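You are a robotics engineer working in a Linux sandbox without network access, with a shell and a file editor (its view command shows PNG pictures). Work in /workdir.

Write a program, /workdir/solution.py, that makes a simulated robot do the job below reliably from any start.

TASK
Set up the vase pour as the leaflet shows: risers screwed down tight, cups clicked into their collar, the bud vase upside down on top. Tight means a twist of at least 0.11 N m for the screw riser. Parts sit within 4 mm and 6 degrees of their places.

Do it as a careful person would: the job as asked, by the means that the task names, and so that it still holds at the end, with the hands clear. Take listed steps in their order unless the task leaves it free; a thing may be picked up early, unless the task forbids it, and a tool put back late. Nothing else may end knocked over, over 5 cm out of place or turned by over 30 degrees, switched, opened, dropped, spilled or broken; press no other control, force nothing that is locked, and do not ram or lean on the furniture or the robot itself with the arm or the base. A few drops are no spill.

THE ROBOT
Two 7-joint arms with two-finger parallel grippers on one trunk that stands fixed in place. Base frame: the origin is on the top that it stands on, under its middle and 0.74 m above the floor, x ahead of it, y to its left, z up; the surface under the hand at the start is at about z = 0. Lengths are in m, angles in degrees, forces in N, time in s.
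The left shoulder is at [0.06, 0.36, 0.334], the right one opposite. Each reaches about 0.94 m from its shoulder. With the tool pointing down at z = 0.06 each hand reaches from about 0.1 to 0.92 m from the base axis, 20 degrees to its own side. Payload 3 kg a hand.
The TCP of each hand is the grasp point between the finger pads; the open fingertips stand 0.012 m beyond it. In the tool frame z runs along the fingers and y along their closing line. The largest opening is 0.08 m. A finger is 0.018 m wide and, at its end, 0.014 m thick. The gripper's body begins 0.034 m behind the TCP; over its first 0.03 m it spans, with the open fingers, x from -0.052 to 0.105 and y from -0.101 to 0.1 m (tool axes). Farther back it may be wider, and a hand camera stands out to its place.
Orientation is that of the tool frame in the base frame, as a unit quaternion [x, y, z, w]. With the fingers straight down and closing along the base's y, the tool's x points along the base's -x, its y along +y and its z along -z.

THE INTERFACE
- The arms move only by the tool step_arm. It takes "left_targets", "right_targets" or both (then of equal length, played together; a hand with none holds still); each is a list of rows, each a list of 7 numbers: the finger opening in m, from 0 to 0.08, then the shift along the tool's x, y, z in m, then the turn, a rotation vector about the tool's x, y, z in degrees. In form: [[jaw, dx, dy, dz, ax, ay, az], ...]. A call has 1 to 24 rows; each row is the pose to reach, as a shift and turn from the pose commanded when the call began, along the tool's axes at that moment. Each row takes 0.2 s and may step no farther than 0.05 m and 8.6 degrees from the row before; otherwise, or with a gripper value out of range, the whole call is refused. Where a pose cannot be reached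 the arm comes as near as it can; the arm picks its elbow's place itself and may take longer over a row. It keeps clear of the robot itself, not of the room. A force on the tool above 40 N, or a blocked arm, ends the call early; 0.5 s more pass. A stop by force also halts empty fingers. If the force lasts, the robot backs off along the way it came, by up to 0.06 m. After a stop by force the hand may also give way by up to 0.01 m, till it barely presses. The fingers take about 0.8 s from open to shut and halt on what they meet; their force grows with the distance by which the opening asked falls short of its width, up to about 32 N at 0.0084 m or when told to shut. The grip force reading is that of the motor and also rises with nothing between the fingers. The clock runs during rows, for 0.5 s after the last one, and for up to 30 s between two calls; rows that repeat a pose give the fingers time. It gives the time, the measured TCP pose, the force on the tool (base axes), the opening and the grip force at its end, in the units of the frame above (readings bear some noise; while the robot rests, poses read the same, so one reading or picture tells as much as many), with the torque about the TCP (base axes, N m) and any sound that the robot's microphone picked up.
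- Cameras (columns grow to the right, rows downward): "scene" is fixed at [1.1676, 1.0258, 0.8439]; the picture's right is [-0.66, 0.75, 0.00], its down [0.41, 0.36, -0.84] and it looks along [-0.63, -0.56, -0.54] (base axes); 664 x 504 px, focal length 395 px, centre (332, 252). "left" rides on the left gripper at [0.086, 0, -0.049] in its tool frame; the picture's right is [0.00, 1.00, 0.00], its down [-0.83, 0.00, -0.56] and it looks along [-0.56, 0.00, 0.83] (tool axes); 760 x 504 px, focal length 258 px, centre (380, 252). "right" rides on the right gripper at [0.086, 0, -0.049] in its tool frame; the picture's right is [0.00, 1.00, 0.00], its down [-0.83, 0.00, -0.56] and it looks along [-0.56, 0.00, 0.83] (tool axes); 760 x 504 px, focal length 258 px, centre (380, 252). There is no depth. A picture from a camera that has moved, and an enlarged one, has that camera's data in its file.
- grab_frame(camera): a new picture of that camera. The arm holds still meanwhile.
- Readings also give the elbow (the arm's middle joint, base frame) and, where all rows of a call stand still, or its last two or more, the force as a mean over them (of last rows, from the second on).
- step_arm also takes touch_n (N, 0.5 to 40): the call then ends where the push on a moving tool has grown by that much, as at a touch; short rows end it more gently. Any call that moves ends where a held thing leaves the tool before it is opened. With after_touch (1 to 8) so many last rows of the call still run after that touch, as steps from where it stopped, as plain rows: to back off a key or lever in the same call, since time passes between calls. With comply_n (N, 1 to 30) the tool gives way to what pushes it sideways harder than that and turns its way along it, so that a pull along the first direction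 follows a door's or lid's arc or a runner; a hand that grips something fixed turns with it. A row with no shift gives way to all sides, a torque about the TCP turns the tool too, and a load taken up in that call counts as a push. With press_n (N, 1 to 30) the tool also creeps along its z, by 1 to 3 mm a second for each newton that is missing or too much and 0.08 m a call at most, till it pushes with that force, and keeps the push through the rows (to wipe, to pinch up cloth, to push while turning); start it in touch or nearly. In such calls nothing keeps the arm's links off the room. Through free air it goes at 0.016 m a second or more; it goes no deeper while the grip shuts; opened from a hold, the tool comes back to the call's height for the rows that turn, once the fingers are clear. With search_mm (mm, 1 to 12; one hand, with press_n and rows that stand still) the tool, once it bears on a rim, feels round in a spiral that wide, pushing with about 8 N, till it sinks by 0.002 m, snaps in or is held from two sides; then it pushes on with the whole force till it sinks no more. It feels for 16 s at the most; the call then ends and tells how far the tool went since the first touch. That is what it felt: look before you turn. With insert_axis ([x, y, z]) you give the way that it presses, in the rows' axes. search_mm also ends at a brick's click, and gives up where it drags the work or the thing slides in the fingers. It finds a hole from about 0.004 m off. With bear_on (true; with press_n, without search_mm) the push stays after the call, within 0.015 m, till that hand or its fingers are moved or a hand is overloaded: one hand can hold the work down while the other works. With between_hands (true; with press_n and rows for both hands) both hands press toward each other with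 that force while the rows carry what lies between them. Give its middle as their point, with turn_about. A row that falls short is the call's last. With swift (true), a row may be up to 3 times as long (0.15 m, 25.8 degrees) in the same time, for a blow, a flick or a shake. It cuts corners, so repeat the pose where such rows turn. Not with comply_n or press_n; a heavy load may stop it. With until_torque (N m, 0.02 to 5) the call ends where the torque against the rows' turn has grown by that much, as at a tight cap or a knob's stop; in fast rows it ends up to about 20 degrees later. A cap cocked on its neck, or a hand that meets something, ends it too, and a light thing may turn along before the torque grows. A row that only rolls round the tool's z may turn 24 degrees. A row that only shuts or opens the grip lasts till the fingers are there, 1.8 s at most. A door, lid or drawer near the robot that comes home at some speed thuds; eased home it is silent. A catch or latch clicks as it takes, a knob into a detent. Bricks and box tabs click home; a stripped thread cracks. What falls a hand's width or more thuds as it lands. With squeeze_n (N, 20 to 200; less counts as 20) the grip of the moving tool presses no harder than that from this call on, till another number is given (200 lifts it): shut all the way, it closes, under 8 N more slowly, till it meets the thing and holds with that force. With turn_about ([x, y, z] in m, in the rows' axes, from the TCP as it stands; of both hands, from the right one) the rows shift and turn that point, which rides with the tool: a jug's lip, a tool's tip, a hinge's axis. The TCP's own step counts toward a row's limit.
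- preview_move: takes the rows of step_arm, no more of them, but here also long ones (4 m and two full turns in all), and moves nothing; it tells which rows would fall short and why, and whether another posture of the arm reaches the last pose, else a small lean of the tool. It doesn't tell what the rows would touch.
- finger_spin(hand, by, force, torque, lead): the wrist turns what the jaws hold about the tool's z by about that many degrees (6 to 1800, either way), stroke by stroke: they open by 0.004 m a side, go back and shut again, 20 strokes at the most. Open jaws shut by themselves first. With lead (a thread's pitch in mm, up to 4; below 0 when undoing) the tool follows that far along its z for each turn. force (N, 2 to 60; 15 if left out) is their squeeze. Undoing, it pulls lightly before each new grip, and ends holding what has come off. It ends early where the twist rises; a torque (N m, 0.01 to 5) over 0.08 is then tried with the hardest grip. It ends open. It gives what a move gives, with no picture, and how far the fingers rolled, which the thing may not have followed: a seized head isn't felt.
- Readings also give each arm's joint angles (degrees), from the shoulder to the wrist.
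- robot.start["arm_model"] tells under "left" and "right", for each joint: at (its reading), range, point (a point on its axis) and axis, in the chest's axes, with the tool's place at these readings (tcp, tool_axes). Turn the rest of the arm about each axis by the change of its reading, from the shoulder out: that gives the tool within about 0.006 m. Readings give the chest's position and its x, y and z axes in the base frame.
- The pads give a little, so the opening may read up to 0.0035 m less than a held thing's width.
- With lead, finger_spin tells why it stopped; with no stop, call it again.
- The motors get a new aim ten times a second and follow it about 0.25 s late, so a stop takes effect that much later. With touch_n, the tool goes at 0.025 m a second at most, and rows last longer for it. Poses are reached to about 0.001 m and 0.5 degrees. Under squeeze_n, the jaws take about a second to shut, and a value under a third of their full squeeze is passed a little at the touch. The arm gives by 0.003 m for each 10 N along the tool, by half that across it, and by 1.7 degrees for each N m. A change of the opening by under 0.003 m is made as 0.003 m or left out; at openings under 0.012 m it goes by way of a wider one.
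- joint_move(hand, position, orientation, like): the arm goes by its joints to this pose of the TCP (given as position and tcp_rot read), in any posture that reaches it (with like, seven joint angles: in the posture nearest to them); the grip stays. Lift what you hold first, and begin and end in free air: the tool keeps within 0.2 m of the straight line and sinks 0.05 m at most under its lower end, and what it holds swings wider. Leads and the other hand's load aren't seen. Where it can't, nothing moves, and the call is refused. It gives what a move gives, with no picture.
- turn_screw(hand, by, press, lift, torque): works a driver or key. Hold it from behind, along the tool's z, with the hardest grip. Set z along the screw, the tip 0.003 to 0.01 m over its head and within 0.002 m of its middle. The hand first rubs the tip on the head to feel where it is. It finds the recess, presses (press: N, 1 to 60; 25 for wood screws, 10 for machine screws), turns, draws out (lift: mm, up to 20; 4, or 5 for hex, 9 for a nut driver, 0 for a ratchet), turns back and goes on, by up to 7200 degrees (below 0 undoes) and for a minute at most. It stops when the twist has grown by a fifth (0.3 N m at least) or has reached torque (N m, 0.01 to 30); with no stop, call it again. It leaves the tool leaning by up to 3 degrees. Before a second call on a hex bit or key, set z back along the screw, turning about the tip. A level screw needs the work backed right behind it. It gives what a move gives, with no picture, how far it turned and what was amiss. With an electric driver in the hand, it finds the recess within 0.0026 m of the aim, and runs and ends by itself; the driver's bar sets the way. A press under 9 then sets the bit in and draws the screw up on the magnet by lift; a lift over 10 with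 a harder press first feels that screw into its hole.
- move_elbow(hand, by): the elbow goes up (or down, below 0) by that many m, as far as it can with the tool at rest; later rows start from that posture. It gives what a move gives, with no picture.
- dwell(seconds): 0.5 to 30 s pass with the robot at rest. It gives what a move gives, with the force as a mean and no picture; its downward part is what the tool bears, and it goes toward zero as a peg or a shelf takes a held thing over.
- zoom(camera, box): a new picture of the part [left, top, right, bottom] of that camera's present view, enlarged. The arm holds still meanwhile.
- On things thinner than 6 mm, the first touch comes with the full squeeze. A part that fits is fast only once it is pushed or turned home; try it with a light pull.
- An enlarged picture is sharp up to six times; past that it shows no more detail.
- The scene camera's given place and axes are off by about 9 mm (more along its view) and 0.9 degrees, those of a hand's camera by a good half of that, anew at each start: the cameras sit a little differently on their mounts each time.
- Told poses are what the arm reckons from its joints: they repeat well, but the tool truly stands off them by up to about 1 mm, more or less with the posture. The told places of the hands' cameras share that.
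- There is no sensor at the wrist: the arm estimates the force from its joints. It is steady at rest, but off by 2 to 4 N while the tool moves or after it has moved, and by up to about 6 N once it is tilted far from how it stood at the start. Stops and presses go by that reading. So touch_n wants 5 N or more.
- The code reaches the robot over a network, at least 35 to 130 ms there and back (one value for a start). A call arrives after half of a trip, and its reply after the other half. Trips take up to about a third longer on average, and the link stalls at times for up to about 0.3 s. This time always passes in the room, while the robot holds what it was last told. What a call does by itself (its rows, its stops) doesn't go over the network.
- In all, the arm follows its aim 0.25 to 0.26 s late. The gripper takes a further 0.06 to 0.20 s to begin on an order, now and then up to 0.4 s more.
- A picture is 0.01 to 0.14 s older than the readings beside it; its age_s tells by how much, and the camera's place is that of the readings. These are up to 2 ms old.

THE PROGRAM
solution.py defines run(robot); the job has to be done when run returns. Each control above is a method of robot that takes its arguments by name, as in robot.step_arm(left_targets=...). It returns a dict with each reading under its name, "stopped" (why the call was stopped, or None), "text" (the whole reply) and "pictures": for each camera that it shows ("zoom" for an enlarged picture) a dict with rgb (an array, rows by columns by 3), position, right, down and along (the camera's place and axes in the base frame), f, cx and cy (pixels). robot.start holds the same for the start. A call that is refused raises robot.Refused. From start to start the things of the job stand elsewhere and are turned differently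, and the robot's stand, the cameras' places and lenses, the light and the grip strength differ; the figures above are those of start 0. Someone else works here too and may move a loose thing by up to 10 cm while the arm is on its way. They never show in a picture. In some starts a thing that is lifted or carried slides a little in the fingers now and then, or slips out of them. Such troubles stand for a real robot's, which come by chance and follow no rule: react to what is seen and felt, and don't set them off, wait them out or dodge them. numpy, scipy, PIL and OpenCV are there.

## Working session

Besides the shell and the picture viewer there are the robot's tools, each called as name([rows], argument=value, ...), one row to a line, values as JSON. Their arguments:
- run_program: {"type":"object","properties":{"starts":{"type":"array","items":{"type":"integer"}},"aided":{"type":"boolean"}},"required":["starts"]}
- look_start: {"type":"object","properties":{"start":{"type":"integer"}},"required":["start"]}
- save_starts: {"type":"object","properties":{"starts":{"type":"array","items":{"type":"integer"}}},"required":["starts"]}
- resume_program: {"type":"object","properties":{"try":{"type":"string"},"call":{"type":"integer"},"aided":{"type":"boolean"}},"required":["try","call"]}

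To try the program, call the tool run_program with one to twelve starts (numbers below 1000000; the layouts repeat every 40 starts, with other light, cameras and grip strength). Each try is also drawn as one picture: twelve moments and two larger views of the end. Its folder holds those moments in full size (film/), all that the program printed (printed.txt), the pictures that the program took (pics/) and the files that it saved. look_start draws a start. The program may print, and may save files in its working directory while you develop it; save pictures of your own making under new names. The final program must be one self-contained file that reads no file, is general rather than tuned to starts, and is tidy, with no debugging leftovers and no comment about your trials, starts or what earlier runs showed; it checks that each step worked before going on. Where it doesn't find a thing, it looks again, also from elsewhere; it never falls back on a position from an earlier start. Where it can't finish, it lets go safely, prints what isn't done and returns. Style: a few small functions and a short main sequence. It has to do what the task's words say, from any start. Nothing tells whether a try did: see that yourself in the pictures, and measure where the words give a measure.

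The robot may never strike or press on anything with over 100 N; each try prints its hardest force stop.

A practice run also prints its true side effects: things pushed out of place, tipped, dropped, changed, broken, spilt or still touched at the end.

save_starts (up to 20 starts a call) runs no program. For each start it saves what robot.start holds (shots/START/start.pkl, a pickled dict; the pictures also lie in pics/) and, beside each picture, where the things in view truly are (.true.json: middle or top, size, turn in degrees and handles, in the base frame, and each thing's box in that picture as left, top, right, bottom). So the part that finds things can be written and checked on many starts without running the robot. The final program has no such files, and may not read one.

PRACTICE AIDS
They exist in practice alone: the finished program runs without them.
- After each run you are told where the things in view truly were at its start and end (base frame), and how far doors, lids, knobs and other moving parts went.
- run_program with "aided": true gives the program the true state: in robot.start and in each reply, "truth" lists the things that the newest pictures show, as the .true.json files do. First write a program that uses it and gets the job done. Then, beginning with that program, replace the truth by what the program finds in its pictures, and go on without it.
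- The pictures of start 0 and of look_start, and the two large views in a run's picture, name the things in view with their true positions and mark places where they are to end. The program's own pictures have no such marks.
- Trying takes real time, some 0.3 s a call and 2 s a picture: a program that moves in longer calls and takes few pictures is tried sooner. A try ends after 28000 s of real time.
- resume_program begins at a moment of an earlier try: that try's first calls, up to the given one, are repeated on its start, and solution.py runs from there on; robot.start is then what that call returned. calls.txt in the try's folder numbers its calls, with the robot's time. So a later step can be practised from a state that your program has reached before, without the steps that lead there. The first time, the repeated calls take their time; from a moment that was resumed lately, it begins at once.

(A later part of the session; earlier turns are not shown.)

```bash
cd /workdir && cat src/h_survey.py src/i_handle.py
```

```text
# ---------------------------------------------------------------- looking over the desk

# Eye, yaw and pitch of the right hand's views; the left hand takes their mirror images.
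CROSSING_VIEWS = [((0.56, 0.01, 0.3), 200, 30), ((0.51, 0.09, 0.29), 110, 52), ((0.44, -0.17, 0.3), 60, 0),
                  ((0.52, 0, 0.3), -40, 30), ((0.48, -0.05, 0.36), 0, 25)]
SURVEY_VIEWS = [((0.42, -0.2, 0.4), 0, 22), ((0.62, -0.14, 0.37), 20, 28), ((0.62, -0.44, 0.37), 0, 28),
                ((0.42, -0.44, 0.39), 0, 22)]
STANDPOINTS = [(0, 0, 0), (-0.06, 0.07, 0.05), (0.07, 0.03, -0.03)]
PARTS = {CANVAS: 1, WIDE: 1, VASE: 1, SLIM: 1, RISER: 4, COLLAR: 1, LEVEL: 1}
TEAL_STAIN = np.array([-0.063, 0.013, -0.004])


def tour(arms, side, stations, shift=(0, 0, 0)):
    arm = arms[side]
    arm.other.park()
    return arm.look_from([eye_pose(arm.mirror * np.add(eye, shift), arm.mirror[1] * yaw, pitch)
                          for eye, yaw, pitch in stations])


def first_look(arms, shift):
    """Calibrates both hand cameras; gives each one's survey views, and the crossing views of both."""
    sides, crossing = [], []
    for side, arm in enumerate(arms):
        close, wide = tour(arms, side, CROSSING_VIEWS, shift), tour(arms, side, SURVEY_VIEWS, shift)
        arm.fix, arm.gain = calibrate(close + wide)
        sides.append([replace(view, fix=arm.fix, gain=arm.gain) for view in wide])
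        crossing += [replace(view, fix=arm.fix, gain=arm.gain) for view in close]
    return sides, crossing


def find_pan(views):
    """The pan, with its x axis pointing away from the teal stain, as in the leaflet."""
    for pan in search(PAN, 1, views):
        stain = TEAL_STAIN + floor_grid((-0.012, 0.012), (-0.012, 0.012), 0, 0.002)
        return Thing(PAN, max((pan.T, pan.T @ pose(rot=turn(Z, 180))),
                              key=lambda T: occupied(views, "teal", apply(T, stain)).sum()))
    raise Trouble("the pan is not in sight")


def blobs(mask, grid, least):
    """The flat coordinates of the cells of each connected patch that has least cells or more."""
    count, labels = cv2.connectedComponents(cv2.morphologyEx(mask.astype(np.uint8), cv2.MORPH_OPEN, np.ones((2, 2))))
    return [np.float32(grid[labels == k, :2]) for k in range(1, count) if np.sum(labels == k) >= least]


def map_room(scene, views, crossing):
    """Notes the pan, the desk's outline, the boards and all that must not be touched."""
    pan = find_pan(views)
    known = search(CANVAS, 1, views, [pan], 0.036, ANY_MOTION)
    leaflet = search(LEAFLET, 1, views + crossing, [pan, *known], least=0.35)
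    boards = search(BOARD, 2, views, least=0.2)
    grid = floor_grid((0.1, 0.95), (-0.85, 0.7), 0.002, 0.01)
    wood = blobs(occupied(views, "wood", grid) > 0.4, grid, 200)
    if not (known and leaflet and wood and len(boards) == 2):
        raise Trouble("the canvas, the leaflet or a parts board is not in sight")
    desk = cv2.convexHull(np.vstack(wood))
    (_, wall), (front, left) = desk[:, 0].min(0), desk[:, 0].max(0)
    strange = np.min([thing.distance(grid + Z * 0.02) for thing in [pan, *known, *leaflet]], 0) > 0.045
    strange &= (grid[..., 0] < front - 0.02) & (grid[..., 1] > wall + 0.02) & (grid[..., 1] < left - 0.2)
    cloth = occupied(views, "grey", grid + Z * 0.02) - occupied(views, "blue", grid + Z * 0.02) > 0.6
    heaps = blobs(cloth & strange, grid, 60)
    scene.fixed = [*leaflet, cuboid((0.5, wall - 0.035, 0.5), (1.4, 0.1, 1)),
                   cuboid((0, 0, -0.02), (0.15, 0.1, 0.049), known[0].T),
                   *(post(np.array([0.05, y, 0]), 0.11, 0.14) for y in (-0.36, 0.36)),
                   *(cuboid((0, 0, 0.085), (*size, 0.17), pose((*middle, 0), turn(Z, yaw)))
                     for middle, size, yaw in map(cv2.minAreaRect, heaps))]
    scene.pan, scene.boards, scene.desk = pan, boards, desk


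def find_parts(scene, sides):
    """Searches the desk, the pan and the canvas for the parts that are missing."""
    for kind, count in PARTS.items():
        near, far = sides[::-1] if kind in (CANVAS, WIDE, VASE) else sides
        furniture = [thing for thing in scene.fixed if kind is not CANVAS or thing.kind is LEAFLET]
        for views, ground in product((near, far), (0.036, 0.047, 0.012) if kind is CANVAS else (0.006, 0.064)):
            known = scene.built + scene.loose
            missing = count - sum(thing.kind is kind for thing in known)
            if missing > 0:
                found = search(kind, missing, views, known + furniture, ground, ANY_MOTION, doubt=scene.doubt)
                scene.loose += [thing for thing in found if cv2.pointPolygonTest(scene.desk, tuple(thing.middle[:2]), True) > -0.03]


def recognise(scene, sides):
    """The loose things that still show where they were noted; a built part that has left its place is loose again."""
    found = []
    for thing in scene.loose + scene.built[len(STUDS):]:
        views = sides[int(thing.middle[1] > 0.05)]
        seen, backing = refit(thing, views)
        if thing in scene.built:
            if sum(vacated(thing, view) for view in views) < 2 and (backing < 0.5 or flat_gap(seen.middle, thing.middle) < 0.008):
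                continue
            scene.built.remove(thing)
        if backing > 0.5:
            found.append(seen)
    return found


def survey(arms, scene):
    """Finds the pan and all loose parts, looking again from elsewhere while one is missing."""
    for shift in np.roll(STANDPOINTS, -(scene.setbacks // 2), 0):
        try:
            if scene.pan:
                sides = [tour(arms, side, SURVEY_VIEWS, shift) for side in (0, 1)]
                follow_pan(scene, sides[0] + sides[1])
            else:
                sides, crossing = first_look(arms, shift)
                map_room(scene, sides[0] + sides[1], crossing)
        except Trouble as trouble:
            print("Looking again:", trouble)
            continue
        scene.loose = recognise(scene, sides)
        find_parts(scene, sides)
        if len(scene.built + scene.loose) == sum(PARTS.values()):
            return
    if not scene.pan:
        raise Trouble("the desk could not be made out")


def follow_pan(scene, views):
    """Notes where the pan is now; what is built on it has gone along."""
    pan, backing = best_fit(PAN, [scene.pan.T], views, outline(views, PAN.paint), FLAT_MOTION)
    if backing < 0.5:
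        pan = find_pan(views)
        if pan.T[:3, 0] @ scene.pan.T[:3, 0] < 0:
            pan.T = pan.T @ pose(rot=turn(Z, 180))
    scene.move_pan(pan.T)


def look_closely(arm, thing):
    """Close views of a thing; the things around it must be where they were."""
    views = arm.inspect(thing)
    for other in arm.scene.loose + arm.scene.built[len(STUDS):]:
        if np.linalg.norm(other.middle - thing.middle) < 0.2 and all(vacated(other, view) for view in views):
            raise Trouble(f"the {other.kind.name} has moved")
    return views


def measure(arm, thing, doubt=None):
    """Looks closely at a thing and notes its pose, and in the same views that of the canvas under it."""
    scene, views = arm.scene, look_closely(arm, thing)
    if thing is scene.pan:
        return follow_pan(scene, views)
    seen, backing = refit(thing, views, doubt)
    twins = [other for other in scene.built if other.kind is thing.kind and other is not thing]
    if backing < 0.4 or any(twin.distance(seen.middle) < 0 for twin in twins):
        scene.loose = [other for other in scene.loose if other is not thing]
        raise Trouble(f"the {thing.kind.name} is not where it was")
    thing.T = seen.T @ FLIP if thing.kind is LEVEL and lacks_vial(seen, views) else seen.T
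    canvas = scene.part(CANVAS)
    if canvas and canvas is not thing and flat_gap(thing.middle, canvas.middle) < 0.1:
        canvas.T = fit(canvas, outline(views, CANVAS.paint), FLAT_MOTION, (3, 2, 1.5, 1, 1)).T


def locate(arm, thing):
    """Measures a thing that lies about, which may be either way round and must touch the ground."""
    measure(arm, thing, arm.scene.doubt)
    drop = arm.scene.drop(thing)
    thing.T = shifted(thing.T, -Z * drop * (abs(drop) < 0.004))
    return thing


# ---------------------------------------------------------------- picking and placing

# Heights above a part's foot at which it is gripped from its top, and from its side.
END_GRIP = {RISER: 0.022, SLIM: 0.095, WIDE: 0.058, COLLAR: 0.0245, VASE: 0.085, LEVEL: 0.016}
SIDE_GRIPS = {RISER: (0.022, 0.027), SLIM: (0.07, 0.088, 0.05, 0.025), WIDE: (0.025, 0.045), COLLAR: (0.008,),
              VASE: (0.059, 0.074, 0.044, 0.022), LEVEL: (0.016,)}
STANDING_TILTS = {RISER: (0, 8, -8, 16, -16)}
HOVER = 0.02


def grip_at(kind, height, pitch, short=0.003):
    """The tool in a thing's frame, a little short of its axis at height; at pitch 0 it comes from the thing's top."""
    return pose(Z * (height - kind.height / 2), downward(0, pitch)) @ pose(-Z * short)


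def side_grips(kind):
    """Grips across a thing's axis, each with its cost; shallow ones and those from foot to top come last."""
    pitches = np.arange(-180, 180, 7.5)
    grips = [(grip_at(kind, height, pitch, short), cost + 0.2 * rank ** 2) for short, cost in ((-0.002, 0), (0.003, 0.8))
             for rank, height in enumerate(SIDE_GRIPS[kind]) for pitch in pitches]
    grips += [(grip_at(kind, SIDE_GRIPS[kind][0], pitch, 0.007), 2.5) for pitch in (75, 90, 105, -75, -90, -105)]
    if kind is LEVEL:
        grips += [(pose(rot=turn(X, 90)) @ grip_at(kind, kind.height / 2, pitch, 0.012), 1) for pitch in pitches]
    return grips + [(pose(X * 0.003, axes(-X, side * Y)), 3.5) for side in (-1, 1) if kind is RISER]


def grips_for(thing):
    """The grips that suit the way a thing rests, each with its cost."""
    kind = thing.kind
    if thing.axis[2] < 0.9:
        return side_grips(kind)
    from_top = [(grip_at(kind, END_GRIP[kind], pitch), abs(pitch) / 12) for pitch in (0, 10, -10, 20, -20, 30, -30)]
    return from_top + [(grip, cost + 2) for grip, cost in side_grips(kind)[::2]]


def opening(kind, grip):
    return min(OPEN, np.ptp(kind.skin @ grip[:3, 1]) + 0.015)


def squeeze(kind):
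    return 200 if kind in (RISER, LEVEL) else 20


def like_frames(kind, T):
    """The frames in which a thing fills the same room as in T, each at no cost."""
    T = pose(T[:3, 3], axes(T[:3, 2], Z + 0.001 * X)) if kind.round else T
    return [(T @ pose(rot=turn(Z, a)), 0) for a in range(0, 360, 15 if kind.round else 180)]


def near_to(point):
    return lambda spots: -0.15 * np.linalg.norm(spots - point, axis=1)


def resting_frames(scene, thing, liking, tilts):
    """Frames in which a thing rests on a free spot at one of the tilts; leaning and pointing away from the robot cost."""
    radius = max(np.linalg.norm(thing.kind.skin @ turn(Y, tilt)[:2].T, axis=1).max() for tilt in tilts)
    spots = scene.free_spots(thing, radius, liking)
    if not spots:
        raise Trouble(f"no free spot for the {thing.kind.name}")
    turns = [(turn(Z, yaw) @ turn(Y, tilt), (wrap(tilt, 90) / 12) ** 2) for yaw in range(0, 360, 30) for tilt in tilts]
    return [(rested(thing.kind, rot, spot), cost + 0.15 * rank - 20 * liked + 0.5 * rot[0, 2])
            for rank, (spot, liked) in enumerate(zip(spots, liking(np.array(spots)))) for rot, cost in turns]


def ranked(arm, frames, grip, balls, without=()):
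    """The frames in which the hand has room for a grip, each after its cost, the cheapest first."""
    tools = np.array([T for T, _ in frames]) @ grip
    slant, rise = np.abs(tools[:, 2, 1]), tools[:, 2, 2]
    outward = unit((tools[:, :3, 3] - arm.chain.points[0]) * (X + Y))
    cost = [cost for _, cost in frames] + np.arccos(np.clip(-rise, -1, 1)) ** 2 + 4 * slant + arm.scene.whims(len(frames))
    cost += np.sum((0.15 * tools[:, :3, 0] - 0.5 * tools[:, :3, 2]) * outward, 1)
    palms = carried(PALM, tools)
    possible = np.flatnonzero((slant < 0.4) & (rise < 0.4) & np.all(palms[..., 2] > palms[..., 3], 1))
    if len(possible):
        cost[possible] += arm.scene.risk(carried(balls, tools[possible]), without)
    return sorted(((cost[k], frames[k][0]) for k in possible if np.isfinite(cost[k])), key=lambda pair: pair[0])


def best_reachable(arm, options, grip, balls, lift, without=()):
    """Cost, frame and posture of the best of the ranked frames that the arm can come to and leave."""
    best = np.inf, None, None
    for cost, frame in options[:24]:
        if cost + 0.4 < best[0]:
            tool = frame @ grip
            posture = arm.posture(tool, balls, (-BACK_OFF * tool[:3, 2], lift * Z), without=without)
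            if posture is not None and cost + arm.chain.strain(posture) < best[0]:
                best = cost + arm.chain.strain(posture), frame, posture
    return best


def plan_pick(arm, thing, goals, depth):
    """The grip, frame and posture with which the arm best takes a thing to bring it to one of the goals."""
    frames, grips, plans, best = like_frames(thing.kind, thing.T), grips_for(thing), [], (np.inf,)
    for grip, cost in grips:
        balls = hand_balls(opening(thing.kind, grip))
        picks = ranked(arm, frames, grip, balls)
        puts = picks and ranked(arm, goals, grip, balls, [thing])
        if puts:
            plans.append((cost + picks[0][0] + puts[0][0], cost, grip, balls, picks, puts))
    for bound, cost, grip, balls, picks, puts in sorted(plans, key=lambda plan: plan[0])[:20]:
        if bound + 0.6 < best[0]:
            pick_cost, frame, posture = best_reachable(arm, picks, grip, balls, LIFT, [thing])
            if pick_cost < np.inf:
                cost += pick_cost + best_reachable(arm, puts, grip, balls, depth + HOVER, [thing])[0]
                best = (cost, grip, frame, posture) if cost < best[0] else best
    if best[0] == np.inf:
        at_goal = not any(ranked(arm, goals, grip, hand_balls(opening(thing.kind, grip)), [thing]) for grip, _ in grips)
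        raise Blocked(f"no room to handle the {thing.kind.name}", goals[0][0][:3, 3] if at_goal else thing.middle)
    return best[1:]


def plan_put(arm, goals, depth):
    """The goal and posture that the arm best takes the held thing to, without turning it more than need be."""
    grip, now = inverse(arm.held.T), arm.T @ arm.held.T
    balls = hand_balls(opening(arm.held.kind, grip))
    goals = [(T, cost + 0.2 * Rotation.from_matrix(now[:3, :3].T @ T[:3, :3]).magnitude() ** 2) for T, cost in goals]
    cost, goal, posture = best_reachable(arm, ranked(arm, goals, grip, balls), grip, balls, depth + HOVER)
    if cost == np.inf:
        raise Blocked(f"no room for the hand at the {arm.held.kind.name}'s place", goals[0][0][:3, 3])
    return goal, posture


def reach_for(arm, thing, tool, posture):
    """Brings the open fingers round a thing, after a last look that it is still there."""
    arm.set_jaw(opening(thing.kind, inverse(thing.T) @ tool))
    arm.approach(tool, posture, -BACK_OFF * tool[:3, 2])
    if vacated(thing, arm.look()):
        raise Trouble(f"the {thing.kind.name} has moved")
    arm.move(tool, touch_n=8)


def close_on(arm, held):
    """Shuts the fingers on a thing that is posed in the tool frame, and checks their opening."""
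    arm.set_jaw(0, squeeze_n=squeeze(held.kind))
    if abs(held.distance(Y * arm.width / 2 + np.outer((-0.006, 0.003, 0.012), Z)).min()) > 0.005:
        raise Trouble(f"the fingers did not close on the {held.kind.name} as they should")


def check_hold(arm, view):
    """Notes how the held thing sits between the pads by now; one that has slid far has to be gripped anew."""
    slide, distance = slide_between(arm.held, arm.grasp, view)
    squeezed = abs(view.jaw - arm.grasp.jaw)
    arm.held, arm.grasp = Thing(arm.held.kind, slide @ arm.held.T), view
    if distance > 0.003 or squeezed > 0.003:
        raise Trouble(f"the {arm.held.kind.name} has slid in the fingers")


def pick(arm, thing, goals, depth=0.0):
    """Takes up a loose thing in a way that suits the goals; one that slides in the fingers is put back."""
    grip, frame, posture = plan_pick(arm, thing, goals, depth)
    reach_for(arm, thing, frame @ grip, posture)
    held = Thing(thing.kind, inverse(grip))
    close_on(arm, held)
    arm.held = held
    arm.scene.loose.remove(thing)
    arm.grasp = arm.look()
    arm.move(shifted(arm.T, LIFT * Z))
    try:
        check_hold(arm, arm.look())
    except Trouble:
        touch_down(arm, frame @ grip)
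        let_go(arm)
        raise


def hover(arm, goals, depth=0.0, base=None):
    """Carries the held thing over the best of the goals; gives the tool pose that puts it there."""
    goal, posture = plan_put(arm, goals, depth)
    arm.approach(goal @ inverse(arm.held.T), posture, Z * (depth + HOVER))
    view = arm.look()
    check_hold(arm, view)
    if base and vacated(base, view):
        raise Trouble(f"the {base.kind.name} has moved")
    return goal @ inverse(arm.held.T)


def touch_down(arm, tool, farther=0.012):
    """Lowers the held thing till it bears, to tool or a little farther; gives how far above tool that was."""
    arm.move(raised(tool, arm.T[2, 3]), step=0.01)
    arm.sink(shifted(tool, -Z * farther))
    return arm.T[2, 3] - tool[2, 3]


def let_go(arm):
    """Opens the fingers, draws them back and notes the thing as loose."""
    held, arm.held = arm.held, None
    thing = Thing(held.kind, arm.T @ held.T)
    arm.set_jaw(opening(held.kind, inverse(held.T)))
    arm.scene.loose.append(thing)
    back_off(arm)
    return thing


def back_off(arm):
    arm.retreat([-BACK_OFF * arm.T[:3, 2], BACK_OFF * unit(Z - arm.T[:3, 2]), BACK_OFF * Z])


def put_down(arm, goals):
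    touch_down(arm, hover(arm, goals), LONG_SLIDE + 0.01)
    thing = let_go(arm)
    thing.T = settled(thing)
    return thing


def shift_to_spot(arm, thing, liking, tilts):
    """Sets a thing down on a free spot, with its axis at one of the tilts from upright."""
    goals = resting_frames(arm.scene, thing, liking, tilts)
    pick(arm, thing, goals)
    return put_down(arm, goals)


def turn_over(arm, thing):
    """Sets a thing down a quarter turn nearer to standing on its foot."""
    far = thing.axis[2] < -0.7 or (thing.kind is LEVEL and abs(thing.T[2, 1]) > 0.7)
    tilts = (90, -90) if far else STANDING_TILTS.get(thing.kind, (0,))
    return shift_to_spot(arm, thing, near_to((2 * thing.middle + arm.scene.pan.middle) / 3), tilts)


def make_room(arms, scene, room):
    """Moves the loose thing that most crowds a room to a spot away from it; what was just moved comes last."""
    def crowding(thing):
        return thing.middle[2] - thing.distance(room).min() - (flat_gap(thing.middle, scene.cleared) < 0.015)

    def liking(spots):
        apart = np.linalg.norm(spots[:, None] + Z * thing.kind.height - room, axis=2).min(1)
        return near_to(thing.middle)(spots) + np.minimum(apart - 0.11, 0)

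    things = [thing for thing in scene.loose if thing.kind is not CANVAS and thing.distance(room).min() < 0.25]
    for thing in sorted(things, key=crowding, reverse=True):
        arm = arm_for(arms, thing.middle)
        tilt = 90 * round(angle(locate(arm, thing).axis, Z) / 90)
        with suppress(Blocked):
            scene.cleared = shift_to_spot(arm, thing, liking, {tilt, -tilt % 360}).middle
            return
    raise Trouble("nothing can be moved out of the way")


def come_over(arm, thing, height, jaw):
    """Brings the fingers, pointing down, over a standing thing; gives the tool pose at height above its foot."""
    grip, balls = grip_at(thing.kind, height, 0, 0), hand_balls(jaw)
    frames = like_frames(thing.kind, pose(thing.middle, axes(Z, thing.T[:3, 0])))
    frames = [(T, 0.2 * np.radians(angle((T @ grip)[:3, 0], arm.T[:3, 0])) ** 2) for T, _ in frames]
    _, frame, posture = best_reachable(arm, ranked(arm, frames, grip, balls, [thing]), grip, balls, LIFT, [thing])
    if frame is None:
        raise Blocked(f"no room over the {thing.kind.name}", thing.middle)
    arm.set_jaw(jaw)
    arm.approach(frame @ grip, posture, Z * 0.035)
    return frame @ grip
```

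```bash
cd /workdir && cat src/j_canvas.py src/k_job.py src/x_dev.py
```

```text
# ---------------------------------------------------------------- carrying the canvas between both hands

CORNER_PLAY, CLAMP_FORCE = 0.012, 10
CANVAS_BALLS = beads(floor_grid((-0.092, 0.093), (-0.069, 0.07), 0, 0.023).reshape(-1, 3), 0.0085)
# The fingers' lean, and how far their tips reach below the canvas's lower edge.
CRADLES = [(15, 0.011), (25, 0.007), (5, 0.011), (15, -0.004), (25, -0.004), (5, -0.004), (-5, 0.005), (35, -0.004)]


def corner_grips(corner):
    """Tool poses in the canvas's frame with the open fingers astride a corner, each with its cost."""
    edge = CANVAS.half * (corner - Z) - unit(corner) * OPEN / 2
    return [(pose(edge, downward(bearing(corner), lean)) @ pose((-0.009, 0, below - FINGERTIP), turn(Z, spin)), 0.5 * rank)
            for rank, (lean, below) in enumerate(CRADLES) for spin in (0, 180)]


def eased(grip, play=CORNER_PLAY):
    """A corner grip with the fingers drawn away from the canvas by play."""
    return shifted(grip, play * unit(grip[:3, 3] * (X + Y)))


def corner_plans(arm, canvas, corner, path, without):
    """Cost, grip, first posture and body of the ways in which an arm can hold a corner along a path."""
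    balls, plans = hand_balls(OPEN), []
    for grip, cost in corner_grips(corner):
        ends = np.vstack([path[[0, -1]] @ T for T in (grip, eased(grip))])
        if (cost < 1.2 or not plans) and arm.scene.risk(carried(balls, ends), without).max() < np.inf:
            for posture in arm.chain.postures(canvas.T @ grip):
                postures = arm.chain.follow(posture, path @ grip)
                if postures is not None and arm.is_clear(postures, balls, without=without):
                    body = arm_balls(arm.chain, postures[::3], PALM[::3])
                    plans.append((cost + arm.chain.strain(postures).max() + arm.scene.whims(1)[0], grip, posture, body))
    return plans


def best_carry(arms, canvas, place, without):
    """The goal, the carrying height and each arm's plan that keep the arms farthest from trouble, or None."""
    for height in (0.09, 0.115, 0.145):
        options = []
        for (goal, _), (a, b) in product(like_frames(CANVAS, place), product((-1, 1), repeat=2)):
            corner, path = a * X + b * Y, np.array([canvas.T, *arch(canvas.T, goal, height, 0.02, 5)])
            if (canvas.T[:3, :3] @ corner)[1] < 0 and arms[0].scene.gaps(carried(CANVAS_BALLS, path[3:-2]), without).min() > 0.008:
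                for right, left in product(*(corner_plans(arm, canvas, side * corner, path, without) for arm, side in zip(arms, (1, -1)))):
                    gap = gap_between(right[3], left[3]).min()
                    if gap > 0.01:
                        options.append((right[0] + left[0] + 0.1 / gap, goal, height, (right, left)))
        if options:
            return min(options, key=lambda option: option[0])[1:]


def plan_carry(arms, canvas, place):
    """The goal, the carrying height, and each arm's grip and posture."""
    if best := best_carry(arms, canvas, place, [canvas]):
        return *best[:2], [plan[1:3] for plan in best[2]]
    best = best_carry(arms, canvas, place, arms[0].scene.loose)
    raise Blocked("no room to carry the canvas", [plan[3][..., :3] for plan in best[2]] if best else canvas.middle)


def draw_together(arms, by):
    """Moves each hand toward the other one; gives the force with which they then push on what is between them."""
    span, steps = unit((arms[1].T - arms[0].T)[:3, 3]), np.linspace(0, by, 2 + int(abs(by) / 0.002))
    move_together(arms, [[shifted(arm.T, side * step * span) for step in steps] for arm, side in zip(arms, (1, -1))])
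    reply = arms[0].call("dwell", seconds=0.5)
    arms[1].read(reply)
    return np.subtract(reply["left_force"], reply["right_force"]) @ span / 2


def clamp(arms, canvas, holds):
    """Presses two opposite corners between the hands; gives each hand's aim in the canvas's frame."""
    for arm in arms:
        arm.park()
    for arm, (grip, posture) in zip(arms[::-1], holds[::-1]):
        arm.set_jaw(OPEN)
        arm.approach(canvas.T @ eased(grip), posture, BACK_OFF * Z)
    if any(vacated(canvas, arm.look()) for arm in arms):
        raise Trouble("the canvas has moved")
    for arm, (grip, _) in zip(arms, holds):
        arm.move(canvas.T @ eased(grip), touch_n=8)
    idle = draw_together(arms, CORNER_PLAY - 0.004)
    for play in np.arange(0.002, -0.015, -0.002):
        if draw_together(arms, 0.002) > idle + CLAMP_FORCE:
            return [eased(grip, play) for grip, _ in holds]
    raise Trouble("the hands did not meet the canvas")


def held_canvas(arms, grips):
    """The canvas's pose as the hands that clamp it give it."""
    frames = [arm.T @ inverse(grip) for arm, grip in zip(arms, grips)]
    have, want = (arms[1].T - arms[0].T)[:3, 3], frames[0][:3, :3] @ (grips[1] - grips[0])[:3, 3]
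    return pose((frames[0] + frames[1])[:3, 3] / 2, turn(Z, bearing(have) - bearing(want)) @ frames[0][:3, :3])


def carry(arms, grips, goal, height=0.0, step=0.012, **options):
    """Takes the clamped canvas to goal by way of height; tells whether nothing stopped it."""
    now = held_canvas(arms, grips)
    poses = np.array([now, *arch(now, goal, height, step, 3)])
    return move_together(arms, [poses @ grip for grip in grips], **options)


def let_down(arms, grips, level):
    """Lowers the canvas till it bears, at most to level."""
    for _ in range(8):
        now = held_canvas(arms, grips)
        if carry(arms, grips, shifted(now, Z * (level - now[2, 3])), step=0.002, touch_n=5):
            return
        if now[2, 3] - held_canvas(arms, grips)[2, 3] < 0.001:
            return


def lay_canvas(arms, canvas, place):
    """Carries the canvas to its place and lets it down there."""
    goal, height, holds = plan_carry(arms, canvas, place)
    grips, above = clamp(arms, canvas, holds), shifted(goal, Z * 0.018)
    try:
        if not (carry(arms, grips, above, height) and carry(arms, grips, above)):
            raise Trouble("the canvas was held up on its way")
    finally:
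        let_down(arms, grips, goal[2, 3] - 0.004)
        canvas.T = held_canvas(arms, grips)
        draw_together(arms, -CORNER_PLAY - 0.005)
        for arm in arms:
            arm.retreat([BACK_OFF * Z, -BACK_OFF * arm.T[:3, 2]])


# ---------------------------------------------------------------- the steps of the leaflet

# What each part sits on, the height of its middle when it is set there, and how deep it then is in or over its seat.
SEATS = {RISER: (PAN, 0.0425, 0.008), CANVAS: (PAN, 0.056, 0), LEVEL: (CANVAS, 0.0785, 0), WIDE: (CANVAS, 0.1025, 0),
         COLLAR: (WIDE, 0.1435, 0.009), SLIM: (COLLAR, 0.202, 0.011), VASE: (COLLAR, 0.214, 0.0965)}
LEVEL_OFFSET, RISER_BODY, TIGHT_TOP = -0.08, 0.036, 0.0485
THREAD_PITCH, TIGHT = 1.25, 0.25
MOST_TURNS, MOST_SETBACKS = 45, 9


def place_of(scene, kind):
    """Where the next part of a kind belongs."""
    pan, (base, height, _) = scene.pan, SEATS[kind]
    if base is PAN:
        spot = apply(pan.T, STUDS[scene.count(RISER)]) if kind is RISER else pan.middle
    elif base is CANVAS:
        spot = (pan.middle + scene.part(CANVAS).middle) / 2 + pan.T[:3, 0] * LEVEL_OFFSET * (kind is LEVEL)
    else:
        spot = scene.part(base).middle
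    return pose(spot * (X + Y) + Z * height, pan.T[:3, :3] @ turn(Z, 90 * (kind is LEVEL)))


def in_place(scene, thing, gap, degrees, rise=0.005):
    place = place_of(scene, thing.kind)
    twist = 0 if thing.kind.round else abs(wrap(angle(thing.T[:3, 0], place[:3, 0]), 180))
    return (flat_gap(thing.middle, place[:3, 3]) < gap and abs(thing.middle[2] - place[2, 3]) < rise
            and max(angle(thing.axis, Z), twist) < degrees)


def choose(scene, kind):
    """The loose part of a kind that is nearest to done or else has most room; if none shows, its place is looked at."""
    def merit(thing):
        others = [other for other in [*scene.loose, *scene.fixed] if other is not thing]
        room = min(other.distance(thing.skin).min() for other in others)
        return in_place(scene, thing, 0.006, 15, 0.015) + (scene.pan.distance(thing.middle) < 0.03) / 2 + room + scene.whims(1)[0] / 10

    if not any(thing.kind is kind for thing in scene.loose):
        scene.loose.append(Thing(kind, place_of(scene, kind)))
    return max((thing for thing in scene.loose if thing.kind is kind), key=merit)


def keep_free(scene, room, thing):
    """No other loose thing may reach into the room."""
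    for other in scene.loose:
        if other is not thing and min(room.distance(other.skin).min(), other.distance(room.skin).min()) < 0.003:
            raise Blocked(f"the {other.kind.name} is in the way", other.middle)


def seat(arm, tool, depth):
    """Lowers the held part to its place, feeling round for the seat if it bears on a rim, and lets go there."""
    name, slack, above = arm.held.kind.name, min(0.6 * depth, 0.008) or 0.01, arm.T
    short = touch_down(arm, tool)
    if depth and short > slack:
        arm.call("step_arm", **arm.rows([arm.T] * 3), press_n=8, search_mm=4, insert_axis=(-arm.T[2, :3]).tolist())
        short = touch_down(arm, shifted(arm.T, Z * (tool - arm.T)[2, 3]))
    if not -0.006 < short < slack:
        arm.slide(raised(arm.T, above[2, 3]), step=0.01)
        raise Trouble(f"the {name} did not find its seat")
    return let_go(arm)


def bring(arms, scene, kind):
    """Takes a part to its place, turning it over on the way if need be; gives the arm and the part."""
    thing, (base, _, depth) = choose(scene, kind), SEATS[kind]
    for _ in range(4):
        arm = arm_for(arms, thing.middle)
        measure(arm, scene.pan if base is CANVAS else scene.part(base))
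        if in_place(scene, locate(arm, thing), 0.004 if depth else 0.015, 8, 0.015 if kind is RISER else 0.005):
            return arm, thing
        place = place_of(scene, kind)
        keep_free(scene, Thing(kind, place), thing)
        try:
            pick(arm, thing, like_frames(kind, place), depth)
        except Blocked:
            if thing.axis[2] > 0.9:
                raise
            thing = turn_over(arm, thing)
        else:
            return arm, seat(arm, hover(arm, like_frames(kind, place), depth, scene.part(base)), depth)
    raise Trouble(f"the {kind.name} does not stay upright")


def feel_top(arm, thing, top):
    """Sets the fingertips on the face of a thing that is top above its foot; gives that face's height."""
    tool = come_over(arm, thing, top + FINGERTIP, 0.023)
    arm.move(shifted(tool, Z * 0.012))
    if not arm.sink(shifted(tool, -Z * 0.008)):
        raise Trouble(f"the fingertips did not meet the {thing.kind.name}")
    return arm.T[2, 3] - FINGERTIP


def screw_down(arm, riser):
    """Turns a riser that sits on its stud till the twist rises, and feels that it is down on the nut."""
    keep_free(arm.scene, post(riser.middle * (X + Y) + Z * 0.068, 0.125, 0.2), riser)
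    arm.move(come_over(arm, riser, END_GRIP[RISER] + 0.003, 0.052), touch_n=8)
    tight = any("twist" in (arm.call("finger_spin", hand=arm.side, by=1200, torque=TIGHT, lead=THREAD_PITCH)["stopped"] or "")
                for _ in range(4))
    arm.jaw = arm.width
    back_off(arm)
    riser.T = pose(riser.middle * (X + Y) + Z * (TIGHT_TOP - RISER_BODY + RISER.height / 2))
    top = feel_top(arm, riser, RISER_BODY)
    back_off(arm)
    if not tight or abs(top - TIGHT_TOP) > 0.0025:
        raise Trouble("the riser is not tight on its nut")


def press_home(arm, thing):
    """Pushes on the top of a part that sits in its seat, harder and harder, till it snaps in."""
    seated = SEATS[thing.kind][1] + thing.kind.height / 2
    top, snapped = feel_top(arm, thing, thing.kind.height), False
    rest = arm.T
    for _ in range(8 if top < seated + 0.004 else 0):
        reply = arm.call("step_arm", **arm.rows([shifted(arm.T, -Z * 0.003)] * 3))
        snapped = "snap" in reply["text"]
        if snapped or reply["stopped"]:
            break
    arm.slide(shifted(arm.T, Z * 0.03), step=0.005)
    arm.move(shifted(rest, Z * BACK_OFF))
    if not snapped and top > seated:
        raise Trouble(f"the {thing.kind.name} did not click")


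def centre(arm, thing, target):
    """Shifts a standing part, with all that is clicked to it, till it is seen over target; tells whether it is."""
    for attempt in range(3):
        measure(arm, thing)
        twist = 0 if thing.kind.round else wrap(bearing(target[:3, 0]) - bearing(thing.T[:3, 0]), 180)
        if flat_gap(thing.middle, target[:3, 3]) < 0.0022 + 0.0005 * attempt and abs(twist) < 3:
            return thing.axis[2] > 0.99
        jaw = opening(thing.kind, np.eye(4))
        tool = come_over(arm, thing, END_GRIP[thing.kind] + 0.003, jaw)
        goal = pose(target[:3, 3] * (X + Y) + Z * tool[2, 3], turn(Z, twist) @ tool[:3, :3])
        arm.move(tool, touch_n=8)
        close_on(arm, Thing(thing.kind, inverse(tool) @ thing.T))
        for stop in (arm.T, goal):
            arm.move(shifted(stop, Z * 0.003), step=0.003)
        touch_down(arm, goal)
        arm.set_jaw(jaw)
        for part in [thing, arm.scene.part(WIDE)] if thing.kind is COLLAR else [thing]:
            part.T = goal @ inverse(tool) @ part.T
        back_off(arm)
    return False


def fit_riser(arms, scene, kind):
    arm, riser = bring(arms, scene, kind)
    screw_down(arm, riser)
    return riser


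def fit_canvas(arms, scene, kind):
    canvas = choose(scene, kind)
    for _ in range(4):
        measure(arm_for(arms, scene.pan.middle), scene.pan)
        measure(arm_for(arms, canvas.middle), canvas)
        if in_place(scene, canvas, 0.0035, 2.5, 0.004):
            return canvas
        keep_free(scene, Thing(kind, place_of(scene, kind)), canvas)
        lay_canvas(arms, canvas, place_of(scene, kind))
    raise Trouble("the canvas does not lie flat on the risers")


def stand_on_canvas(arms, scene, kind):
    arm, thing = bring(arms, scene, kind)
    if not centre(arm, thing, place_of(scene, kind)):
        raise Trouble(f"the {kind.name} does not stand in its place")
    return thing


def click_on(arms, scene, kind):
    arm, thing = bring(arms, scene, kind)
    press_home(arm, thing)
    thing.T = place_of(scene, kind)
    if kind is COLLAR and not centre(arm, thing, place_of(scene, WIDE)):
        raise Trouble("the collar does not sit over the middle of the canvas")
    return thing


def cap_with_vase(arms, scene, kind):
    arm, vase = bring(arms, scene, kind)
    measure(arm, vase)
    if not in_place(scene, vase, 0.005, 8):
        raise Trouble("the vase does not sit straight over the slim cup")
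    return vase


STEPS = {RISER: fit_riser, CANVAS: fit_canvas, LEVEL: stand_on_canvas, WIDE: stand_on_canvas,
         COLLAR: click_on, SLIM: click_on, VASE: cap_with_vase}


def left_to_do(scene):
    return [kind for kind in STEPS for _ in range(PARTS[kind] - scene.count(kind))]


def free_hands(arms, scene):
    """Puts down what is held and draws the fingers back from whatever they are near."""
    for arm in arms:
        if arm.held:
            arm.retreat([LIFT * Z])
            put_down(arm, resting_frames(scene, arm.held, near_to(arm.T[:3, 3]), (0, 90, -90, 180)))
        elif not arm.is_clear(arm.q[None], hand_balls(OPEN), 0.015):
            arm.set_jaw(max(arm.jaw, min(OPEN, arm.width + 0.015)))
            back_off(arm)


def do_next(arms, scene, trouble):
    """Sorts out the last trouble, if any, and builds in the next part."""
    if isinstance(trouble, Blocked) and not any(arm.held for arm in arms):
        make_room(arms, scene, trouble.room)
    elif trouble or not scene.pan:
        free_hands(arms, scene)
        survey(arms, scene)
    kind = left_to_do(scene)[0]
    part = STEPS[kind](arms, scene, kind)
    scene.loose.remove(part)
    scene.built.append(part)


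def run(robot):
    scene, trouble = Scene(), None
    arms = [Arm(robot, side, scene) for side in ("right", "left")]
    arms[0].other, arms[1].other = arms[::-1]
    for _ in range(MOST_TURNS):
        if left_to_do(scene) and scene.setbacks < MOST_SETBACKS:
            try:
                do_next(arms, scene, trouble)
                trouble, scene.setbacks = None, 0
            except Trouble as latest:
                trouble, scene.setbacks = latest, scene.setbacks + 1
                print("Setback:", trouble)
    with suppress(Trouble):
        free_hands(arms, scene)
        for arm in arms:
            arm.park()
    if left_to_do(scene):
        print("Not done:", ", ".join(kind.name for kind in left_to_do(scene)))


# ---- development logging
import pickle, time, base64, traceback, builtins
LOGF = open('log.txt', 'w'); DEV = dict(truth=[], clock=0, n=0, views=[], arms=None, k=0)
def log(*a):
    builtins.print('%d|%.0f' % (DEV['n'], DEV['clock']), *a, file=LOGF, flush=True)
def print(*a):
    log('PRINT', *a); builtins.print(*a)
TN = {'riser': 'screw riser', 'slim cup': 'slim cup', 'wide cup': 'wide cup', 'collar': 'cup collar', 'vase': 'bud vase', 'level': 'pocket level', 'canvas': 'white canvas', 'pan': 'drip pan'}
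def mm(v): return '[' + ' '.join('%.1f' % (x * 1000) for x in v) + ']'
def truth_of(th):
    T = [t for t in DEV['truth'] if t['name'] == TN.get(th.kind.name)]
    return min(T, key=lambda t: np.linalg.norm(t['centre'] - th.middle)) if T else None
def versus(th):
    s = '%s %s tilt %.1f yaw %.1f' % (th.kind.name, mm(th.middle), angle(th.axis, Z), bearing(th.axis if th.kind.round else th.T[:3, 0]))
    if t := truth_of(th):
        s += ' | err %s tilt %s yaw %s' % (mm(th.middle - t['centre'] + (0.004 * Z if th.kind is PAN else 0)), t['tilt'], t['yaw'])
    return s
def wrapfn(owner, name, after):
    inner = owner[name] if isinstance(owner, dict) else getattr(owner, name)
    def outer(*a, **k):
        r = inner(*a, **k); after(r, *a, **k); return r
    owner.__setitem__(name, outer) if isinstance(owner, dict) else setattr(owner, name, outer)
class Spy:
    def __init__(s, robot): s.robot = robot; s.start = robot.start; s.Refused = robot.Refused
    def __getattr__(s, name):
        def f(**k):
            try: r = getattr(s.robot, name)(**k)
            except s.Refused as e:
                log('  refused', name, e, k if name == 'joint_move' else ''); raise
            DEV['n'] += 1
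            DEV['clock'] = r.get('clock', DEV['clock'])
            if r.get('truth') and name == 'grab_frame': DEV['truth'] = r['truth']
            if name != 'grab_frame':
                sides = [x for x in ('right', 'left') if x + '_targets' in k or k.get('hand') == x]
                extra = [l for l in r['text'].split('\n') if l and not l.startswith(('left_', 'right_', 'chest', 'clock', 'head', 'left joints', 'right joints'))]
                opt = {a: b for a, b in k.items() if a not in ('left_targets', 'right_targets', 'hand', 'position', 'orientation', 'like', 'insert_axis')}
                off = ''
                if name == 'joint_move':
                    d = np.abs(np.array(k['like']) - r[k['hand'] + '_joint angles']).max()
                    if d > 8: off = 'OFF POSTURE %s vs %s' % (np.round(k['like']), r[k['hand'] + '_joint angles'])
                if any('leant' in l or 'blocked' in l for l in extra): off += ' JOINTS %s %s' % (r['right_joint angles'], r['left_joint angles'])
                extra = [l for l in extra if not l.startswith('stops so far')]
                log('  ', name if not off and not extra else name.replace('joint_', 'j'), opt or '', *('%s %s w%.1f F%s' % (x[0], mm(r[x + '_position']), r[x + '_width'] * 1000, r[x + '_force']) for x in sides), extra or '', off)
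            return r
        return f
G = globals()
wrapfn(G, 'refit', lambda r, th, v, d=None: log('refit', versus(r[0]), 'sup %.2f' % r[1], 'moved', mm(r[0].middle - th.middle)))
wrapfn(G, 'plan_pick', lambda r, arm, th, *a: log('plan', arm.side, th.kind.name, 'tool tilt %.0f cam z %.2f pitch %.0f at %s' % (angle((r[1] @ r[0])[:3, 2], -Z), (r[1] @ r[0])[2, 0], angle(r[0][:3, 2], -Z), mm((r[1] @ r[0])[:3, 3]))))
def dump(tag, **k):
    pickle.dump(k, open('%s_%03d.pkl' % (tag, DEV['n']), 'wb'))
def raw(v): return dict(rgb=cv2.imencode('.png', v.rgb)[1], told=v.told, f=v.f, middle=v.middle, jaw=v.jaw, fix=v.fix, gain=v.gain)
def after_look(view, arm):
    if arm.held:
        DEV['arm'] = arm
        th = Thing(arm.held.kind, arm.T @ arm.held.T); t = truth_of(th)
        view.dev = dict(view=raw(view), tool=arm.T, held=arm.held.T, kind=th.kind.name, truth=t, n=DEV['n'])
wrapfn(Arm, 'look', after_look)
_slide = slide_between
def slide_between(held, before, after):
    arm = DEV['arm']; dump('held', **after.dev, grasp=before.dev)
    S, d = _slide(held, before, after); new = Thing(held.kind, S @ held.T); s = ''
    if after.dev['truth'] and before.dev['truth']:
        a, b = (apply(inverse(v.dev['tool']), v.dev['truth']['centre']) for v in (before, after))
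        s = 'TRUE slide %s off %s tilt %s' % (mm(b - a), mm(b - new.middle), after.dev['truth']['tilt'])
    log('hold', held.kind.name, 'd %.1f' % (d * 1000), mm(new.middle - held.middle), 'rot %.0f' % np.degrees(np.arcsin(S[0, 2])), s)
    return S, d
wrapfn(G, 'follow_pan', lambda r, sc, v: log('pan', versus(sc.pan)))
wrapfn(G, 'feel_top', lambda r, *a: log('top at %.1f' % (r * 1000)))
wrapfn(G, 'plan_carry', lambda r, arms, c, p: log('carry', r[1], 'turn %.0f' % wrap(bearing(r[0][:3, 0]) - bearing(c.T[:3, 0])), [(mm((c.T @ g)[:3, 3]), round(angle(g[:3, 2], -Z)), round(float(g[2, 0]), 2)) for g, _ in r[2]]))
wrapfn(G, 'lay_canvas', lambda r, arms, c, p: log('laid', versus(c), 'place', mm(p[:3, 3])))
wrapfn(G, 'touch_down', lambda r, *a, **k: log('lowered, above goal %.1f' % (r * 1000)))
def after_survey(r, arms, sc):
    log('survey', *('\n     ' + versus(t) for t in [sc.pan, *sc.loose])); save_state(arms, sc, 's')
wrapfn(G, 'survey', after_survey)
def save_state(arms, scene, tag):
    def tt(t): return (t.kind.name, t.T, t.kind.half)
    st = dict(cam=[(a.fix, a.gain) for a in arms], pan=scene.pan.T, desk=scene.desk, **{k: [tt(t) for t in getattr(scene, k)] for k in ('fixed', 'boards', 'built', 'loose')})
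    pickle.dump(st, open('state_%s_call%d.pkl' % (tag, DEV['n']), 'wb'))
def load_state(arms, scene, blob):
    st = pickle.loads(base64.b64decode(blob)); K = {k.name: k for k in (*PARTS, PAN, BOARD, LEAFLET)}
    for a, (f, g) in zip(arms, st['cam']): a.fix, a.gain = f, g; a.jaw = OPEN if a.width > 0.078 else a.width
    scene.pan, scene.desk = Thing(PAN, st['pan']), st['desk']
    for k in ('fixed', 'boards', 'built', 'loose'):
        setattr(scene, k, [Thing(K[n], T) if n in K else cuboid((0, 0, 0), 2 * h, T) for n, T, h in st[k]])
class Enough(Exception): pass
_do_next, _run = do_next, run
def do_next(arms, scene, trouble):
    if STATE and not scene.pan: load_state(arms, scene, STATE)
    if len(scene.built) >= LAST: raise Enough
    log('=== STEP', len(scene.built) + 1, left_to_do(scene)[0].name, 'cpu %.0f' % time.process_time())
    _do_next(arms, scene, trouble); save_state(arms, scene, len(scene.built))
def run(robot):
    try: _run(Spy(robot))
    except Enough: pass
    except Exception:
        log(traceback.format_exc()); raise
    log('END cpu %.0f' % time.process_time())
```

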